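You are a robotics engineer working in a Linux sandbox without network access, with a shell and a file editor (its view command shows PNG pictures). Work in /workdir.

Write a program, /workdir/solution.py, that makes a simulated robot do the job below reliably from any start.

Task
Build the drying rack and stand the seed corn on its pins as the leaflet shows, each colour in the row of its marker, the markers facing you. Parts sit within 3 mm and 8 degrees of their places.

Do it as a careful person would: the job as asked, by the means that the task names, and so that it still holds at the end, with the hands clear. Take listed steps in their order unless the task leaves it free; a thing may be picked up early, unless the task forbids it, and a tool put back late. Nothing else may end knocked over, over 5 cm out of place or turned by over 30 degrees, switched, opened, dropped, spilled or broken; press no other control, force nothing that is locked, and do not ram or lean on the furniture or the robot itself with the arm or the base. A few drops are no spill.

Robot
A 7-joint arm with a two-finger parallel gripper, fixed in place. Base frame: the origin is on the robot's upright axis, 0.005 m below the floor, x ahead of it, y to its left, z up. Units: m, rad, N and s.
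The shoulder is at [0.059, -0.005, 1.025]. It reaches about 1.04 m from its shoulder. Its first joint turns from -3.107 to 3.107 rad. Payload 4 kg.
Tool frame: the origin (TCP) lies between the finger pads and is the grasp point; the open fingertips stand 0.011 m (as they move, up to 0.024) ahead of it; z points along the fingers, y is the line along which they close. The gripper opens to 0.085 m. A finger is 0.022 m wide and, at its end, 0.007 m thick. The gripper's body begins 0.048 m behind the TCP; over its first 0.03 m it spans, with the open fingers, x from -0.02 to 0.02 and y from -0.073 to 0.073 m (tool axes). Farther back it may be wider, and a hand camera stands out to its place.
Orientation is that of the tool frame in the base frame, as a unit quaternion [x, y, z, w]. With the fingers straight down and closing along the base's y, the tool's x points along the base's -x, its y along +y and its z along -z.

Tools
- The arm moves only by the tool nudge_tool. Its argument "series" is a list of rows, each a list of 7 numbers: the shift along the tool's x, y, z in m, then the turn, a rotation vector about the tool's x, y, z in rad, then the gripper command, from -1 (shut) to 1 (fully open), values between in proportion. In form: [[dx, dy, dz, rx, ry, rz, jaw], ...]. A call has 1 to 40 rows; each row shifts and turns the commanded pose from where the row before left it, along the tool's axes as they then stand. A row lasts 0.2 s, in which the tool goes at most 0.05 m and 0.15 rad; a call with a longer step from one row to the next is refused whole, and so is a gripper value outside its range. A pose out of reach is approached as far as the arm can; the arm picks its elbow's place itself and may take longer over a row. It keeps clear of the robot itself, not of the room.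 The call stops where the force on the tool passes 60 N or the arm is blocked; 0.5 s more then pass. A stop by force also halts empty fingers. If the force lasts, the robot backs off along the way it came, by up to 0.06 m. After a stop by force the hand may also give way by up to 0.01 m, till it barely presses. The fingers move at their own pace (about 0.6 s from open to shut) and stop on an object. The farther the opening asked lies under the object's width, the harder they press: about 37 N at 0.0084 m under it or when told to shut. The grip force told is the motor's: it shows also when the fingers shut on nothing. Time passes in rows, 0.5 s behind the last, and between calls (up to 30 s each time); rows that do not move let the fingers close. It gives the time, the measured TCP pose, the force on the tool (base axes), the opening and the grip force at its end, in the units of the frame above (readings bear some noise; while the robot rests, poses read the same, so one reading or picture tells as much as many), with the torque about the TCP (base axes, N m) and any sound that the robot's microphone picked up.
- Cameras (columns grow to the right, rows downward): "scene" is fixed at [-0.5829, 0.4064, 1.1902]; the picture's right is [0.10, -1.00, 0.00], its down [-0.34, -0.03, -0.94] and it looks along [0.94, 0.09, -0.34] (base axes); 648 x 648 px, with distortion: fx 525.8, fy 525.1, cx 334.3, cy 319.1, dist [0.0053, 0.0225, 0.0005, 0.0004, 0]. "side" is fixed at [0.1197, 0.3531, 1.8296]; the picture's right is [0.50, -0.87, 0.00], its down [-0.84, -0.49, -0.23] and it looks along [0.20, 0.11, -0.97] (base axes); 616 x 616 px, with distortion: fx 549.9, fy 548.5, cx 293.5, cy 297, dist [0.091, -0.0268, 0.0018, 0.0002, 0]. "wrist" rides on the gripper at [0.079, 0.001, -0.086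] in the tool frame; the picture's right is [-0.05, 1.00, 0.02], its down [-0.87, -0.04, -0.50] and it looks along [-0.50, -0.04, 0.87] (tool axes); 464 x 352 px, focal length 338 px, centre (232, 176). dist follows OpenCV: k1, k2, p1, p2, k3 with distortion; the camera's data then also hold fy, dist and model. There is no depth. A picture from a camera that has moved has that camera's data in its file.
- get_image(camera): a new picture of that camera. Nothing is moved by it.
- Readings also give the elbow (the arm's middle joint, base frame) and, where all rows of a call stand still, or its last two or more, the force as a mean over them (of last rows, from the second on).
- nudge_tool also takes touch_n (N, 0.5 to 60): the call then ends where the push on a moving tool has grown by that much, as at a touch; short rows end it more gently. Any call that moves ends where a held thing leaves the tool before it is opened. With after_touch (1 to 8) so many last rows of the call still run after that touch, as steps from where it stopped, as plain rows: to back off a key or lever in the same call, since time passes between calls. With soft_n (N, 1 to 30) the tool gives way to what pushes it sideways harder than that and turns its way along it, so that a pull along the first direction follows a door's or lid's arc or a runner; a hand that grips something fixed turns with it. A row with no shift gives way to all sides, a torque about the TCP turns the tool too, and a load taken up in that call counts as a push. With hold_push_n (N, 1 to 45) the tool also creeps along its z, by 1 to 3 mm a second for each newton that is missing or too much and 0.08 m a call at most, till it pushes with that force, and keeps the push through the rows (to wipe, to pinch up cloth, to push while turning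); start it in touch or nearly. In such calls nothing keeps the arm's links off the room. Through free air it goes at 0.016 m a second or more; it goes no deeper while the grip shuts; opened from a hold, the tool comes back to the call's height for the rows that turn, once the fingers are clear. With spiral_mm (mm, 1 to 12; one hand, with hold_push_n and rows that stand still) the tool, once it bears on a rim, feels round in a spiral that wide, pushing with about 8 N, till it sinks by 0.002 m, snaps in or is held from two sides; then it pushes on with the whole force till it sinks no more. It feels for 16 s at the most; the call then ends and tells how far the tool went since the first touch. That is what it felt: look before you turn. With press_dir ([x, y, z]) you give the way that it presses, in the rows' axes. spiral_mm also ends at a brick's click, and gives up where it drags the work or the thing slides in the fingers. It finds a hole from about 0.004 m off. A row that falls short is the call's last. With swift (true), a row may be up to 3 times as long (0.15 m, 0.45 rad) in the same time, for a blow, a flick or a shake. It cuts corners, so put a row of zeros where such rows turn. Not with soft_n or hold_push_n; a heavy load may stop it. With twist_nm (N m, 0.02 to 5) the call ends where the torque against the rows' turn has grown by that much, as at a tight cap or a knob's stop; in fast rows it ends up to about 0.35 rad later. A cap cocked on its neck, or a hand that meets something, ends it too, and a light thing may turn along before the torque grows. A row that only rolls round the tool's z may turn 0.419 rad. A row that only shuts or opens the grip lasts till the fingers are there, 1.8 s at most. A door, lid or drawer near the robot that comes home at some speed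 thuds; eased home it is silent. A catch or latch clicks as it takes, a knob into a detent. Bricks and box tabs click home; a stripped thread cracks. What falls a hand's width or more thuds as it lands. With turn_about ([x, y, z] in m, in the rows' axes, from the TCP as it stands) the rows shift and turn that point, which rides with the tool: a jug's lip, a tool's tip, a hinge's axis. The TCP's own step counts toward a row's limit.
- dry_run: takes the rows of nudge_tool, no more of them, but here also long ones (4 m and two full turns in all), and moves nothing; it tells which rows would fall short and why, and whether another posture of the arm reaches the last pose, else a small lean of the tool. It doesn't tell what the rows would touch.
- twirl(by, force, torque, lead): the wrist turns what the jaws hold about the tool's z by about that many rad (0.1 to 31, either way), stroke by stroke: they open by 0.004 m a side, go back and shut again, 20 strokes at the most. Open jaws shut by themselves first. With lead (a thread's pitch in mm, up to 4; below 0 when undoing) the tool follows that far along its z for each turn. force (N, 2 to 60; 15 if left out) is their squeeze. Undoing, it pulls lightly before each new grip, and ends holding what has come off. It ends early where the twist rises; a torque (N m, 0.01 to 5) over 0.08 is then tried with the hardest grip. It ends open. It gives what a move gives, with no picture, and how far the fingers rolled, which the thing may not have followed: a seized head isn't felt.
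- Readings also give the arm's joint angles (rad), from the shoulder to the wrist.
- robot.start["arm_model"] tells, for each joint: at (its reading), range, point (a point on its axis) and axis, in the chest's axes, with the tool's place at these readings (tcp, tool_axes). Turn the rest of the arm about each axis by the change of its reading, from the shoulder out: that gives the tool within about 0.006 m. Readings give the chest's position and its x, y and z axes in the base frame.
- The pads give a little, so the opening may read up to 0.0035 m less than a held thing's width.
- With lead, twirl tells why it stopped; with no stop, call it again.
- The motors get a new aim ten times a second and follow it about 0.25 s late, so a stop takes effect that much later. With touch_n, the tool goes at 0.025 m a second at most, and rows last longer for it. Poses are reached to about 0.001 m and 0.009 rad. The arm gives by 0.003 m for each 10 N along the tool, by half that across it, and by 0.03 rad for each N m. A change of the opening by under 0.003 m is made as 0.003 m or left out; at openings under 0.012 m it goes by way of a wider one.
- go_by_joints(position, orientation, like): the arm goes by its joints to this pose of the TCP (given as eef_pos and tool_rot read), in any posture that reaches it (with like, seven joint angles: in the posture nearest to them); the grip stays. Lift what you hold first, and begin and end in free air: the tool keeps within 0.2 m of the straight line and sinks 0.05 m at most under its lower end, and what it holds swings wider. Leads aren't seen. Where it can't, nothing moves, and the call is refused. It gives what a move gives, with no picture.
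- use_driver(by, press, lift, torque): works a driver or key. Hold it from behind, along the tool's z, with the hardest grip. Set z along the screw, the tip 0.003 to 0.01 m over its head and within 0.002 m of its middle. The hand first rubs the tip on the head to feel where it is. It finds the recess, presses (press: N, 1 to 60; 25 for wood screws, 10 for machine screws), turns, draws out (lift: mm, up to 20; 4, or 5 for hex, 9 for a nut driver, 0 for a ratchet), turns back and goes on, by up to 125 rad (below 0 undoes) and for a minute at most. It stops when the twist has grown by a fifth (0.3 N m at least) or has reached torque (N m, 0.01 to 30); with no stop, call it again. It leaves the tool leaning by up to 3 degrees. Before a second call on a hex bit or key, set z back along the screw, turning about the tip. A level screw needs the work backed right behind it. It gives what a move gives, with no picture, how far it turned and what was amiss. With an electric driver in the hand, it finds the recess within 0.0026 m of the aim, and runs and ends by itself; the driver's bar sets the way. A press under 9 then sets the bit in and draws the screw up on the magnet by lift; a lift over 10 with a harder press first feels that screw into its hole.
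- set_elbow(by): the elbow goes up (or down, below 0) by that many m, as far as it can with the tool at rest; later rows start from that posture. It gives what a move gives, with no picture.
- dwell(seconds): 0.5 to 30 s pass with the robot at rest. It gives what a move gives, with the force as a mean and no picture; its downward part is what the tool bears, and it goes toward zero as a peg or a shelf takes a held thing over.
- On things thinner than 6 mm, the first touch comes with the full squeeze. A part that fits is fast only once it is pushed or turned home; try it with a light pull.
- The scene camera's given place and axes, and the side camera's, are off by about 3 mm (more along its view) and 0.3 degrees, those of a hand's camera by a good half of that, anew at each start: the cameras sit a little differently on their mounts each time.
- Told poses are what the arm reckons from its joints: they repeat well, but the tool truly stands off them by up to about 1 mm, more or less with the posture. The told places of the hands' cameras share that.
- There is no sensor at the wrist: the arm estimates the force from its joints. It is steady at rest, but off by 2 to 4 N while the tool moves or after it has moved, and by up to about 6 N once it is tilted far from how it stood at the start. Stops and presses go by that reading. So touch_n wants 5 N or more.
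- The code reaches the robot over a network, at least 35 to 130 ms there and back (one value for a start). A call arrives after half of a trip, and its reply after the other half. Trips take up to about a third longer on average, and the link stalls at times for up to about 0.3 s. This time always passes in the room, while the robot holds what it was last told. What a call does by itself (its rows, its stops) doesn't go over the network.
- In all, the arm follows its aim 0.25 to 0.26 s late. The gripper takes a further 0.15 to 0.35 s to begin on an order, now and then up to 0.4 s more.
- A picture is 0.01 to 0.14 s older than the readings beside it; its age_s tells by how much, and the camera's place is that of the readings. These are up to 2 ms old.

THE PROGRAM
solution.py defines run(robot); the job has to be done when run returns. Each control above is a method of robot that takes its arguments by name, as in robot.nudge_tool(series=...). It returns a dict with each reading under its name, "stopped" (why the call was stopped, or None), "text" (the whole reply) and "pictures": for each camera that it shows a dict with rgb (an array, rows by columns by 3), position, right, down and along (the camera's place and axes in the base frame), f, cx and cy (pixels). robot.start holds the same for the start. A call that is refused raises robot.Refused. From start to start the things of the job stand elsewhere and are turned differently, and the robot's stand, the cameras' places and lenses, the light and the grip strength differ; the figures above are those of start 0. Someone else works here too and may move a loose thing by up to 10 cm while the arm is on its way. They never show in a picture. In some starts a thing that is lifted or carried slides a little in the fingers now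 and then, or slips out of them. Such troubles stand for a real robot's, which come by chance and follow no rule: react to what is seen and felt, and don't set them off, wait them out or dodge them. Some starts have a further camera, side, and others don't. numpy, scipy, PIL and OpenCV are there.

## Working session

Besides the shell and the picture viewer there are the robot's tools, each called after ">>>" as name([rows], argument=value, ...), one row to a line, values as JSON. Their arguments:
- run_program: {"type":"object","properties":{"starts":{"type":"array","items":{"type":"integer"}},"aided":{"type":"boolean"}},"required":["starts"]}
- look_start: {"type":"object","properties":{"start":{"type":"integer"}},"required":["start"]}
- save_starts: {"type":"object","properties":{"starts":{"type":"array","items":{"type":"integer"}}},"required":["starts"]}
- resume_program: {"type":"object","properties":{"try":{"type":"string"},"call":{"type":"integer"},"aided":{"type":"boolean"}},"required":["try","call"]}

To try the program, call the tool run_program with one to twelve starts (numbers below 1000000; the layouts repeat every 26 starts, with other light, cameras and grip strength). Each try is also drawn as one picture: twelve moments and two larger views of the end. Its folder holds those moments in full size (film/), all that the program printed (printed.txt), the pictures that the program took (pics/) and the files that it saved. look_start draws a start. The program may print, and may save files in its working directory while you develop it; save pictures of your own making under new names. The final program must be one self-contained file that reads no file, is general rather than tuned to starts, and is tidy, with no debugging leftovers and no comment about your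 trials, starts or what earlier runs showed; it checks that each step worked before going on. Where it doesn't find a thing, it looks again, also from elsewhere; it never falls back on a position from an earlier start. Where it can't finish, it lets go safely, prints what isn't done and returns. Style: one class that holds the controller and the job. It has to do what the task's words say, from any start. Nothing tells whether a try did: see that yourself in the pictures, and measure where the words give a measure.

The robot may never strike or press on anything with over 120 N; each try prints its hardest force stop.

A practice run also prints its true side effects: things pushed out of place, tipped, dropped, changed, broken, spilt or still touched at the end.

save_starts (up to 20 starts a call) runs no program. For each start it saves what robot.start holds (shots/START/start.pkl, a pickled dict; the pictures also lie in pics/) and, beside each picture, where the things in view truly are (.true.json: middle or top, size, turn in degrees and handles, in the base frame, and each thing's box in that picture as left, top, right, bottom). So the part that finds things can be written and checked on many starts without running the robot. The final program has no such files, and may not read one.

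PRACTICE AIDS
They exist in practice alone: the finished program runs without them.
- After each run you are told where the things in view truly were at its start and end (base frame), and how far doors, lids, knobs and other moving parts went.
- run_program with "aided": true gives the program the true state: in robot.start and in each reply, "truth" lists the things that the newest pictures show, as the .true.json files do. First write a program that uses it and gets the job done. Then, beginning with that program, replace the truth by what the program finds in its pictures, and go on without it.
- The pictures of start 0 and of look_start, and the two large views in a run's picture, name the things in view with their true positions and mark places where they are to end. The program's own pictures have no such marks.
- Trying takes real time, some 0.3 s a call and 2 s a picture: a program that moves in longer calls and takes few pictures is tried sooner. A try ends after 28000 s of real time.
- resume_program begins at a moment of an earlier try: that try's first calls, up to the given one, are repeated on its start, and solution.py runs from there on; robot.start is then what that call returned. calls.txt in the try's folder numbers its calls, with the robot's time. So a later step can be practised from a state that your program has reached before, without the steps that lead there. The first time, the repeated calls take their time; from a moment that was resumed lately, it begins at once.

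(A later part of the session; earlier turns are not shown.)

View /workdir/v/a.png

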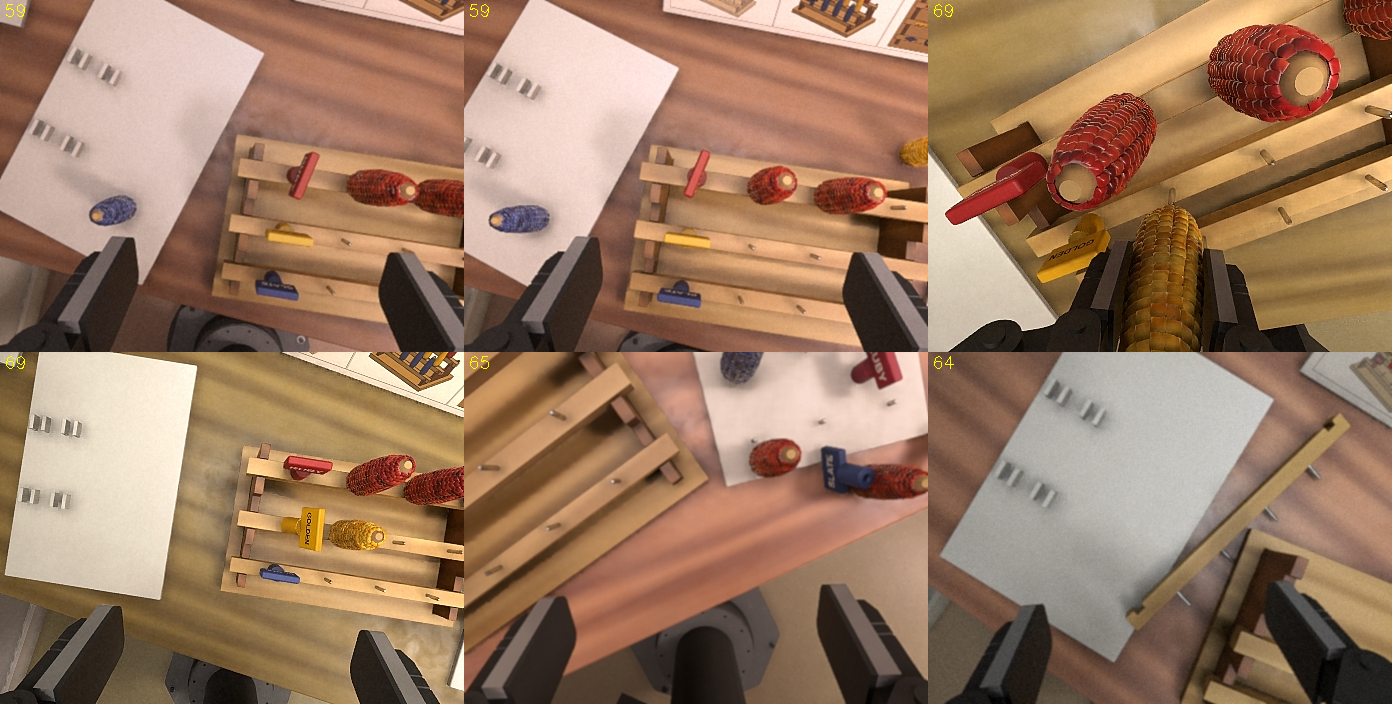

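```bash
cd /workdir && wc -l src/*.py && cat src/00_head.py src/10_motion.py src/20_shapes.py
```

```text
  227 src/00_head.py
  178 src/10_motion.py
  133 src/20_shapes.py
  213 src/30_fit.py
  155 src/40_find.py
  242 src/50_scene.py
  195 src/60_plan.py
  395 src/70_job.py
 1738 total
"""Builds the seed corn rack and stands the markers and the ears on its pins.

Poses are 4 x 4 matrices in the base frame. A part's own frame has its origin in the middle
of its foot, z up and x along its length (on a stepped side: toward the high end).
"""
from contextlib import suppress
from itertools import chain, islice, permutations, product, repeat
from types import SimpleNamespace

import cv2
import numpy as np
from scipy import ndimage
from scipy.spatial.transform import Rotation

X, Y, Z = np.eye(3)
MM = 0.001
DEG = np.pi / 180
FINGERS_DOWN = np.diag([1.0, -1.0, -1.0])
HALF_TURN = np.diag([-1.0, -1.0, 1.0, 1.0])
# Hue, its leeway and least depth of the colours, in the plane of log(red / green) and log(green / blue).
COLOURS = {"red": (2, 36, 0.33), "yellow": (72, 26, 0.38), "blue": (-100, 50, 0.15)}

# The kit's design in mm. Its true size is this times a factor that is measured on the base.
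BASE_HALF, BASE_TOP = (160, 100), 18
SLOT_X, SLOT_HALF, SLOT_FLOOR = 135, (5.5, 85.5), 8
SIDE_HALF = (85, 5)
STEP_ENDS, STEP_TOPS = (-85, -29, 29, 85), (40, 64, 88)
NOTCH_X, NOTCH_HALF, NOTCH_DEPTH = (-58, 0, 58), 9.5, 8
RAIL_HALF, RAIL_TOP, LAP_HALF, LAP_DEPTH = (152, 9), 18, 5.5, 6
PIN_X, PIN_RADIUS, PIN_TOP = (-96, -32, 32, 96), 2, 40
EAR_PROFILE = ((0, 11), (3, 13.4), (9, 15), (20, 15.8), (40, 15.3), (58, 14.3), (74, 12.8), (88, 10.2), (95, 3.8))
STEM_RADIUS, STEM_TOP, PLATE_HALF, PLATE_TOP = 8.7, 26, (20.5, 3.5), 50.5
# The turn about its z, in degrees, that leaves a thing alike.
SYMMETRY = {"base": 180, "leaflet": 360, "side": 360, "rail": 180, "marker": 180, "ear": 15}
# Turns about x and then y, in degrees, in which a part rests on level ground or propped on a peg.
RESTS = {"side": [(0, 0), (90, 0), (-90, 0)], "rail": [(0, 0), (90, 0)], "ear": [(0, 0), (92.5, 0)],
         "marker": [(0, 0), (101, 0), (0, 65), (0, 90), (180, 0)]}
PROPPED = {"marker": [(114, 0)], "ear": [(81, 0)]}
# Where a part that has fallen on other things is looked for: turns about x and about y, and heights in mm.
TUMBLES = {"side": ((-110, -90, -70, -45, -20, 20, 45, 70, 90, 110), (-12, 0, 12), (5, 25)),
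           "rail": ((0, 45, 90, 125), (-16, -8, 0, 8, 16), (5, 25, 45, 70)),
           "marker": ((0, 35, 70, 101, 135, 170), (-50, 0, 50), (5, 20, 40, 60, 80)),
           "ear": ((10, 30, 50, 70, 92, 112, 135, 160), (0,), (5, 20, 35, 50, 65, 80))}

# The leaflet is an A3 sheet on a slanted stand. Places on it are in mm from its lower left corner.
SHEET, SHEET_SLANT = (420, 300), 60 * DEG
PLAN_VIEW = ((289, 12), (400, 12), (400, 80), (289, 80))
STEP_ICONS = ([(266, 172)], [(401, 172)], [(132, 85)])
PICTURED_ROWS = ([(195, 46), (211, 42), (227, 38)], [(202, 62), (218, 58), (234, 54)], [(209, 76), (224, 73), (240, 69)])
MAT_HEIGHT = 8 * MM
KIT = ([("ear", colour, 3) for colour in COLOURS] + [("side", "wood", 2), ("rail", "wood", 3)]
       + [("marker", colour, 1) for colour in COLOURS])
USUAL_SCALE = 0.96
LIKELY, SURE, VERY_SURE = 0.5, 0.63, 0.72
TABLE_HEIGHTS = np.arange(0.66, 0.83, 0.016)
WORK_AREA = (0.7, 0.4)
FACING = 20 * DEG
# Farther to the left than this, the bent arm comes near the robot's own mast.
LEFTMOST = 92 * DEG

# Where the pads take a part: x, z and the part's width there in mm, the axis they close along, and a cost.
GRIP_PLACES = {"side": ((5, 40, 10, "y", 0), (42, 58, 10, "y", 0.25), (60, 58, 10, "y", 0.5), (57, 79, 56, "x", 2),
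                        (13, 32, 64, "z", 1), (-17, 32, 64, "z", 1.5), (-44, 20, 40, "z", 3)),
               "rail": ((0, 12, 18, "y", 0), (-64, 12, 18, "y", 0.8), (64, 12, 18, "y", 0.8), (0, 9, 18, "z", 1),
                        (0, 31, 68, "x", 3)),
               "marker": ((0, 39, 7, "y", 0), (0, 43, 7, "y", 0.2), (0, 37, 42, "x", 0.8), (0, 44, 42, "x", 1.2),
                          (0, 11, 17.4, "x", 1.5)),
               "ear": ((0, 44, 31, "y", 0), (0, 55, 30, "y", 0.3), (0, 66, 29, "y", 0.8), (0, 31, 31, "y", 1.5))}
GRIP_DEPTH = 9 * MM
PITCHES = np.array([0, 180, *(s * a for a in (*range(10, 60, 10), *range(60, 180, 15)) for s in (1, -1))]) * DEG
YAWS = np.arange(0, 360, 30) * DEG
MOST_LEAN = 56 * DEG
FINGER_PLAY = 6 * MM
ENTRY_DEPTH = {"side": 10, "rail": 14, "marker": 22, "ear": 22}
HOVER = {"side": 0.04, "rail": 0.07, "marker": 0.025, "ear": 0.025}
MOST_TRIES = 20


def turn(vector):
    return Rotation.from_rotvec(vector).as_matrix()


def turn_of(matrix):
    return Rotation.from_matrix(matrix[:3, :3]).as_rotvec()


def pose(position=(0, 0, 0), axes=np.eye(3)):
    matrix = np.eye(4)
    matrix[:3, :3], matrix[:3, 3] = axes, position
    return matrix


def inverse(matrix):
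    return pose(-matrix[:3, :3].T @ matrix[:3, 3], matrix[:3, :3].T)


def shifted(matrix, by):
    return pose(by) @ matrix


def carry(matrix, points):
    return points @ matrix[:3, :3].T + matrix[:3, 3]


def norm(vectors):
    return np.linalg.norm(vectors, axis=-1)


def unit(vectors):
    return vectors / np.maximum(norm(vectors), 1e-12)[..., None]


def heading(angle):
    return np.array([np.cos(angle), np.sin(angle), 0.0])


def bearing(vector):
    return np.arctan2(vector[1], vector[0])


def wrap(angle, period=2 * np.pi):
    return (angle + period / 2) % period - period / 2


def swing_to(direction, start=Z):
    """The shortest turn that takes one direction to another, as a rotation vector."""
    axis = np.cross(start, direction)
    return unit(axis) * np.arctan2(norm(axis), start @ direction)


def tool_axes(yaw, swing=(0, 0, 0)):
    """Fingers down with the camera on the side given by yaw, then swung."""
    return turn(swing) @ turn(yaw * Z) @ FINGERS_DOWN


def tipped(roll, pitch):
    """Axes turned by so many degrees about x and then about y."""
    return turn(pitch * DEG * Y) @ turn(roll * DEG * X)


def way_out(axes, up=Z):
    """The steepest way along which open fingers leave a thing that lies between them."""
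    return unit(up - (up @ axes[:3, 1]) * axes[:3, 1])


def level_axes(tool):
    """Upright axes whose y lies along the line on which the fingers close."""
    return turn((bearing(tool[:3, 1]) - np.pi / 2) * Z)


def yaw_and_swing(tool):
    swing = swing_to(tool[:3, 2], -Z)
    return bearing(turn(-swing) @ tool[:3, 0]), swing


def without(things, others):
    return [thing for thing in things if not any(thing is other for other in others)]


def corners(boxes):
    """The corners of boxes, each given by its lowest and its highest corner."""
    return boxes[..., list(product((0, 1), repeat=3)), [0, 1, 2]].reshape(-1, 3)


def ring(points):
    """The segments of a closed polygon."""
    points = np.asarray(points, float)
    return list(zip(points, np.roll(points, -1, 0)))


def prism(face, depth):
    """The edges of a polygon drawn out along a vector."""
    face = np.asarray(face, float)
    return ring(face) + ring(face + depth) + list(zip(face, face + depth))


def rectangle(x, half, z):
    return [(x + i * half[0], j * half[1], z) for i, j in ((-1, -1), (1, -1), (1, 1), (-1, 1))]


def lengths(segments):
    return norm(segments[:, 1] - segments[:, 0])


def spread(segments, counts):
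    """About so many evenly spaced points on each segment, and the segments' directions there."""
    ends = np.cumsum(counts)
    marks = np.arange(0.5, np.sum(counts) - 1e-6)
    index = np.searchsorted(ends, marks)
    run = segments[index, 1] - segments[index, 0]
    return segments[index, 1] - ((ends[index] - marks) / counts[index])[:, None] * run, unit(run)


def soft(value, width):
    """A smooth step from 0 to 1 where the value passes zero."""
    return 0.5 + 0.5 * np.tanh(value / width)


def box_distance(points, boxes):
    """Signed distance of each point to the nearest of some axis-parallel boxes."""
    out = np.abs(points[..., None, :] - boxes.mean(1)) - (boxes[:, 1] - boxes[:, 0]) / 2
    return (norm(np.maximum(out, 0)) + np.minimum(out.max(-1), 0)).min(-1)


def hidden(points, eye, boxes):
    """Which points have one of the boxes between them and the eye."""
    ray = unit(eye - points)
    ray = np.where(np.abs(ray) < 1e-9, 1e-9, ray)[:, None]
    low, high = (boxes[:, 0] - points[:, None]) / ray, (boxes[:, 1] - points[:, None]) / ray
    enter, leave = np.minimum(low, high).max(-1), np.maximum(low, high).min(-1)
    return (leave - np.maximum(enter, 0) > 0.2 * MM).any(-1)


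def sample(image, pixels, outside=0.0):
    """Bilinear samples of an image at an array of (column, row)."""
    flat = np.clip(pixels.reshape(-1, 2), -9, 9999).astype(np.float32)
    count = len(flat)
    flat = np.pad(flat, ((0, 1024 - count % 1024), (0, 0))).reshape(-1, 1024, 2)
    values = cv2.remap(image, flat, None, cv2.INTER_LINEAR, borderValue=(outside,) * 4)
    return values.reshape(-1, *image.shape[2:])[:count].reshape(pixels.shape[:-1] + image.shape[2:])


def finger_tip(opening):
    """How far the fingertips stand ahead of the TCP."""
    return np.sqrt(0.05715 ** 2 - (opening / 2 - 0.0049) ** 2) + 0.0105 * opening - 0.0335


class RackBuilder:
    """Controller and job: finds the kit with the hand camera and puts it together.

    A step that goes wrong raises RuntimeError; the job then lets go, looks again and retries it."""

    def __init__(self, robot):
        self.robot = robot
        start, model = robot.start, robot.start["arm_model"]
        joints = np.array(model["point"])
        self.shoulder = np.array(start["chest position"]) + (*joints[0, :2], joints[1, 2])
        self.upper_arm, self.forearm = norm(joints[3] - joints[1]), norm(joints[5] - joints[3])
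        self.hand_length = norm(model["tcp"] - joints[5])
        self.parts, self.seats, self.failed_grasps, self.unsure = [], [], [], []
        self.base = self.leaflet = self.held = self.hold = self.floor = None
        self.note(start)
        self.jaw, self.scans = 1.0, 0
        self.white = np.full(3, 200.0)
        self.uncalibrate()
        self.mount = inverse(self.tool) @ self.look().told

    # ------------------------------------------------------------------ the arm

    def note(self, reading):
        self.tool = pose(reading["eef_pos"], Rotation.from_quat(reading["tool_rot"]).as_matrix())
        self.opening = reading["gripper_width"]
        self.joints = np.array(reading["joint angles"], float)
        if self.held:
            self.held.pose = self.tool @ inverse(self.hold)

    def posture(self, tool):
        """The joint angles that reach a tool pose with the elbow up, and the reach to spare."""
        wrist = tool[:3, 3] - self.hand_length * tool[:3, 2] - self.shoulder
        a, b, c = self.upper_arm, self.forearm, norm(wrist)
        elbow = np.arccos(np.clip((c * c - a * a - b * b) / (2 * a * b), -1, 1))
        lift = np.arccos(wrist[2] / c) - np.arctan2(b * np.sin(elbow), a + b * np.cos(elbow))
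        hand = turn(-(lift + elbow) * Y) @ turn(-bearing(wrist) * Z) @ tool[:3, :3]
        bend = np.arccos(np.clip(hand[2, 2], -1, 1))
        twist = bearing(hand[:, 2])
        roll = np.arctan2(hand[0, 1] - hand[1, 0], -hand[0, 0] - hand[1, 1])
        return np.array([bearing(wrist), lift, 0, elbow, -twist, bend, twist - roll]), a + b - c

    def strain(self, tool):
        """How near a tool pose is to the arm's limits: 0 is easy, 1 and more is out of reach."""
        (_, lift, _, elbow, twist, bend, roll), spare = self.posture(tool)
        return max(0, (0.06 - spare) / 0.045, (-0.1 - lift) / 0.25, (elbow - 2.15) / 0.25, (bend - 1.75) / 0.24,
                   (0.45 - bend) / 0.3, (abs(twist) - 1.4) / 0.6, (max(abs(roll), abs(twist + roll)) - 2.0) / 1.2)

    def eased(self, tool):
        """A tool pose, drawn toward the robot if it is out of reach."""
        for _ in range(25):
            if self.posture(tool)[1] > 0.02:
                break
            tool = shifted(tool, -0.01 * heading(self.azimuth(tool[:3, 3])))
        return tool

    def azimuth(self, point):
        return bearing(point - self.shoulder)

    def spot(self, azimuth, reach, height):
        """A point on an arc round the shoulder, kept away from the mast."""
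        return np.append((self.shoulder + reach * heading(min(azimuth, LEFTMOST)))[:2], height)

    def line(self, start, goal, step=0.04):
        """Poses along a move, which curves round the shoulder. A large roll goes the way that
        the last joint has room for."""
        (yaw0, swing0), (yaw1, swing1) = yaw_and_swing(start), yaw_and_swing(goal)
        roll = wrap(yaw1 - yaw0)
        if abs(roll) > 20 * DEG or norm((goal - start)[:2, 3]) > 0.1:
            first, last = self.posture(start)[0], self.posture(goal)[0]
            wound = self.joints[4] + self.joints[6]
            wound += wrap(first[4] + first[6] - wound)
            wanted = last[4] + last[6] - wound + wrap(last[0] - first[0])
            roll = wanted + wrap(roll - wanted)
        arc = wrap(self.azimuth(goal[:3, 3]) - self.azimuth(start[:3, 3]))
        arm0, arm1 = start[:3, 3] - self.shoulder, turn(-arc * Z) @ (goal[:3, 3] - self.shoulder)
        length = norm(arm1 - arm0) + abs(arc) * max(norm(arm0), norm(arm1))
        count = int(np.ceil(max(1, length / step, (norm(swing1 - swing0) + abs(roll)) / 0.13)))
        return [pose(self.shoulder + turn(t * arc * Z) @ (arm0 + t * (arm1 - arm0)),
                     tool_axes(yaw0 + t * roll, swing0 + t * (swing1 - swing0)))
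                for t in np.arange(1, count + 1) / count]

    def follow(self, poses, **options):
        """Moves through poses. False if the move was stopped or fell short."""
        steps = [inverse(a) @ b for a, b in zip([self.tool] + poses, poses)]
        rows = [[float(v) for v in (*step[:3, 3], *turn_of(step), self.jaw)] for step in steps]
        for first in range(0, len(rows), 40):
            reading = self.robot.nudge_tool(series=rows[first:first + 40], **options)
            self.note(reading)
            if reading["stopped"] or "out of reach" in reading["text"]:
                return False
        return True

    def move(self, goal, step=0.04, **options):
        return self.follow(self.line(self.tool, goal, step), **options)

    def rise(self, by, step=0.02):
        return self.move(shifted(self.tool, by * Z), step)

    def grip(self, opening):
        jaw = float(np.clip(opening / 0.0425 - 1, -1, 1))
        if jaw != self.jaw:
            self.jaw = jaw
            self.follow([self.tool] * 2)

    def route(self, goal):
        """Poses up and across, at the lowest height that is clear of everything, to above a goal."""
        for level in max(self.tool[2, 3], goal[2, 3]) + np.arange(0, 0.3, 0.03):
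            up, over = (self.eased(shifted(end, (level - end[2, 3]) * Z)) for end in (self.tool, goal))
            across = self.line(up, over)
            if all(self.clearance(tool, self.opening, self.held, self.hold) > 0.02 for tool in across):
                break
        return self.line(self.tool, up) + [up] + across

    def travel(self, goal, opening=None):
        """Goes to a goal from above. The fingers take the opening before the way down."""
        for _ in range(2):
            if self.follow(self.route(goal)):
                if opening:
                    self.grip(opening)
                if np.allclose(goal[:3, 3], self.tool[:3, 3], atol=3 * MM) or self.move(goal, 0.03):
                    self.check_hold()
                    return
            self.check_hold()
            self.unwind()
        raise RuntimeError("the arm did not get to its goal")

    def unwind(self):
        """Takes the hand high up and brings the arm back to its usual posture, elbow up."""
        level = max(self.tool[2, 3], self.table + 0.36)
        self.move(self.eased(shifted(self.tool, (level - self.tool[2, 3]) * Z)))
        azimuth = min(self.azimuth(self.tool[:3, 3]), LEFTMOST - 0.2)
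        home = pose(self.spot(azimuth, 0.5, level), tool_axes(azimuth))
        try:
            self.note(self.robot.go_by_joints(position=home[:3, 3].tolist(), like=self.posture(home)[0].tolist(),
                                              orientation=Rotation.from_matrix(home[:3, :3]).as_quat().tolist()))
        except self.robot.Refused:
            with suppress(self.robot.Refused):
                self.note(self.robot.set_elbow(by=0.3))
            self.move(home)

    def check_hold(self):
        if self.held and self.opening < 0.6 * self.held.width:
            part, self.held, self.hold = self.held, None, None
            carried = (part.pose - part.origin)[:3, 3] * (1, 1, 0)
            part.pose = part.origin if norm(carried) < 0.02 else shifted(part.pose, (self.table - part.pose[2, 3]) * Z)
            self.unsure.append(self.middle(part))
            raise RuntimeError(f"the {self.name(part)} slipped out of the fingers")

    def look(self):
        picture = self.robot.get_image(camera="wrist")["pictures"]["wrist"]
        return self.make_view(picture, self.tool, self.opening)

    def viewpoint(self, target, distance, yaw, slant=0.0):
        """The tool pose from which the camera looks at a target, slanted from straight down toward yaw."""
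        along, right = np.sin(slant) * heading(yaw) - np.cos(slant) * Z, heading(yaw - np.pi / 2)
        camera = pose(target - distance * along, np.column_stack([right, np.cross(along, right), along]))
        tool = camera @ inverse(self.mount)
        return pose(tool[:3, 3], turn(turn_of(tool)))

    def look_at(self, target, distance, slant=0.0, aside=0.0):
        """A view of a target with the fingers out of the way, as near the wanted slant as the arm likes."""
        if abs(self.joints[2]) > 0.9 or abs(self.joints[4] - self.posture(self.tool)[0][4]) > 1.5:
            self.unwind()
        yaw = self.azimuth(target)
        target = target + aside * heading(yaw + np.pi / 2)
        choices = {change: self.viewpoint(target, distance, yaw, slant + change) for change in np.arange(-0.6, 0.7, 0.15)}
        change = min(choices, key=lambda c: abs(c) + self.strain(choices[c]) + (self.clearance(choices[c], 0.085) < 0.02))
        return self.look_from(choices[change])

    def look_from(self, tool):
        """A view with open fingers from a tool pose, or from as near to it as the arm gets."""
        with suppress(RuntimeError):
            self.travel(tool, 0.085)
        view = self.look()
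        if self.floor:
            self.note_bare_ground(view)
        return view

    # ------------------------------------------------------------------ shapes

    def set_scale(self, scale):
        """Makes the parts' shapes: sharp edges, turned bodies, solid boxes and surface points."""
        self.scale, self.mm = scale, scale * MM
        (bx, by), (sx, sy), (rx, ry), (px, py) = BASE_HALF, SLOT_HALF, RAIL_HALF, PLATE_HALF
        length, thick = SIDE_HALF

        base_edges = prism(rectangle(0, BASE_HALF, 0), BASE_TOP * Z)
        for x in (-SLOT_X, SLOT_X):
            base_edges += prism(rectangle(x, SLOT_HALF, SLOT_FLOOR), (BASE_TOP - SLOT_FLOOR) * Z)
        strips = ((-bx, -SLOT_X - sx), (-SLOT_X + sx, SLOT_X - sx), (SLOT_X + sx, bx))
        base_boxes = [((a, -by, 0), (b, by, BASE_TOP)) for a, b in strips]
        base_boxes += [((-bx, a, 0), (bx, b, BASE_TOP)) for a, b in ((-by, -sy), (sy, by))]
        base_boxes += [((-bx, -by, 0), (bx, by, SLOT_FLOOR))]

        columns = []
        for start, end, top, notch in zip(STEP_ENDS, STEP_ENDS[1:], STEP_TOPS, NOTCH_X):
            a, b = notch - NOTCH_HALF, notch + NOTCH_HALF
            columns += [(start, a, top), (a, b, top - NOTCH_DEPTH), (b, end, top)]
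        profile = [(-length, 0)] + [(x, top) for a, b, top in columns for x in (a, b)] + [(length, 0)]
        side_edges = prism([(x, -thick, z) for x, z in profile], 2 * thick * Y)
        side_boxes = [((a, -thick, 0), (b, thick, top)) for a, b, top in columns]

        ends = (-rx, -SLOT_X - LAP_HALF, -SLOT_X + LAP_HALF, SLOT_X - LAP_HALF, SLOT_X + LAP_HALF, rx)
        pieces = list(zip(ends, ends[1:], (0, LAP_DEPTH, 0, LAP_DEPTH, 0)))
        profile = [(-rx, RAIL_TOP)] + [(x, z) for a, b, z in pieces for x in (a, b)] + [(rx, RAIL_TOP)]
        rail_edges = prism([(x, -ry, z) for x, z in profile], 2 * ry * Y)
        rail_boxes = [((a, -ry, z), (b, ry, RAIL_TOP)) for a, b, z in pieces]
        pins = [(x, ((RAIL_TOP, PIN_RADIUS), (PIN_TOP - 3, PIN_RADIUS), (PIN_TOP, 0.6))) for x in PIN_X]

        plate_edges = prism(rectangle(0, PLATE_HALF, STEM_TOP), (PLATE_TOP - STEM_TOP) * Z)
        plate_boxes = [((-px, -py, STEM_TOP), (px, py, PLATE_TOP))]
        stem = [(0, ((0, STEM_RADIUS), (STEM_TOP, STEM_RADIUS)))]

        wide, high = SHEET
        sheet = ring(self.on_sheet([(0, 0), (wide, 0), SHEET, (0, high)])) + ring(self.on_sheet(PLAN_VIEW))
        margin = self.on_sheet(list(product((12, wide - 12), (15, 150, 285))) + [(140, 15), (280, 15), (300, 285)])
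        stand = [((x, y - 8, 0), (-x, 190, z)) for x, y, z in self.on_sheet([(0, v) for v in range(20, 301, 20)])]

        self.shapes = {
            "base": self.shape(base_edges, base_boxes, [], rectangle(0, (100, 70), BASE_TOP)),
            "side": self.shape(side_edges, side_boxes, [], [(x, 0, z - 12) for x, z in zip(NOTCH_X, STEP_TOPS)]),
            "rail": self.shape(rail_edges, rail_boxes, pins, [(x, 0, RAIL_TOP) for x in (-145, -60, 0, 60, 145)]),
            "marker": self.shape(plate_edges, plate_boxes, stem, [(0, 0, 12), *product((-15, 0, 15), [0], (33, 46))]),
            "ear": self.shape([], [], [(0, EAR_PROFILE)],
                              rectangle(0, (7, 7), 16) + rectangle(0, (7, 7), 48) + [(0, 0, 32), (0, 0, 72)]),
            "leaflet": self.shape(sheet, stand, [], margin, MM)}

    def shape(self, edges, boxes, turned, core, size=None):
        size = size or self.mm
        circle = np.array([heading(a) for a in np.arange(0, 360, 15) * DEG])
        bodies = [np.array([(x, 0, z) + r * circle for z, r in profile]) * size for x, profile in turned]
        edges, boxes = np.reshape(edges, (-1, 2, 3)) * size, np.reshape(boxes, (-1, 2, 3)) * size
        ribs = [np.stack([body[:-1, ::2], body[1:, ::2]], 2).reshape(-1, 2, 3) for body in bodies]
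        lines = np.concatenate([edges] + ribs)
        skin = np.vstack([*lines, spread(lines, lengths(lines) / (7 * MM))[0]])
        skin = skin[np.unique(np.round(skin / (4 * MM)), axis=0, return_index=True)[1]]
        hulls = np.reshape([(body.min((0, 1)), body.max((0, 1))) for body in bodies], (-1, 2, 3))
        solids = np.concatenate([boxes, hulls])
        middle = (solids.min((0, 1)) + solids.max((0, 1))) / 2
        return SimpleNamespace(edges=edges, boxes=boxes, bodies=bodies, solids=solids, skin=skin,
                               core=np.array(core) * size, middle=middle, radius=norm(skin - middle).max())

    @staticmethod
    def on_sheet(places):
        """Places on the leaflet's sheet in the leaflet's own frame, in mm."""
        across, up = np.transpose(places)
        return np.column_stack([across - SHEET[0] / 2, up * np.cos(SHEET_SLANT), 4 + up * np.sin(SHEET_SLANT)])

    @staticmethod
    def hand_boxes(opening):
        """Boxes round the fingers and their links, then the palm, body, plug, camera and wrist."""
        tip, half = finger_tip(opening), opening / 2
        finger = np.array([((-0.011, half, tip - 0.038), (0.011, half + 0.0075, tip)),
                           ((-0.008, half, tip - 0.014), (0.008, half + 0.011, tip - 0.006)),
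                           ((-0.008, half, tip - 0.040), (0.008, half + 0.015, tip - 0.014)),
                           ((-0.0195, half + 0.001, tip - 0.056), (0.0195, half + 0.019, tip - 0.036)),
                           ((-0.014, half, tip - 0.066), (0.014, half + 0.033, tip - 0.042)),
                           ((-0.020, min(half, 0.02), -0.080), (0.020, 0.055 + 0.43 * half, tip - 0.056))])
        other = finger.copy()
        other[:, :, 1] = -finger[:, ::-1, 1]
        rest = [((-0.020, -0.040, -0.080), (0.020, 0.040, -0.048)),
                ((-0.040, -0.052, -0.150), (0.040, 0.052, -0.080)),
                ((-0.057, -0.020, -0.125), (-0.030, 0.020, -0.079)),
                ((0.030, -0.018, -0.125), (0.102, 0.018, -0.078)),
                ((-0.048, -0.050, -0.360), (0.085, 0.050, -0.130))]
        return np.concatenate([finger, other, rest])

    @staticmethod
    def new_part(kind, place, colour="wood"):
        return SimpleNamespace(kind=kind, colour=colour, pose=place, seat=None, doubted=False)

    @staticmethod
    def name(thing):
        return f"{thing.colour} {thing.kind}" if thing.colour in COLOURS else thing.kind

    def middle(self, part):
        return carry(part.pose, self.shapes[part.kind].middle)

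    def skin(self, part):
        return carry(part.pose, self.shapes[part.kind].skin)

    def core(self, part):
        return carry(part.pose, self.shapes[part.kind].core)

    def resting(self, kind, axes, height):
        """The pose of a thing, turned to some axes, that rests at a height with its middle over the origin."""
        shape = self.shapes[kind]
        return pose((*-(axes @ shape.middle)[:2], height - (shape.skin @ axes[2]).min()), axes)

    @staticmethod
    def nearest_rest(part):
        """The least turn after which a part could rest on level ground."""
        up, ups = part.pose[2, :3], np.array([tipped(*rest)[2] for rest in RESTS[part.kind]])
        ups[:, :2] = norm(ups[:, None, :2]) * unit(up[:2]) if part.kind == "ear" else np.copysign(ups[:, :2], up[:2])
        return turn(min((swing_to(Z, part.pose[:3, :3] @ up) for up in ups), key=norm))

    def distance(self, part, points):
        """Signed distances of points from a part."""
        shape, own = self.shapes[part.kind], carry(inverse(part.pose), points)
        if part.kind != "ear":
            return box_distance(own, shape.solids)
        heights, radii = np.transpose(EAR_PROFILE) * self.mm
        out = np.stack([norm(own[..., :2]) - np.interp(own[..., 2], heights, radii),
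                        abs(own[..., 2] - heights[-1] / 2) - heights[-1] / 2], -1)
        return norm(np.maximum(out, 0)) + np.minimum(out.max(-1), 0)

    def neighbours(self, part, gap):
        reach = self.shapes[part.kind].radius + gap
        return [other for other in self.parts if other is not part
                and norm(self.middle(other) - self.middle(part)) < reach + self.shapes[other.kind].radius]
```

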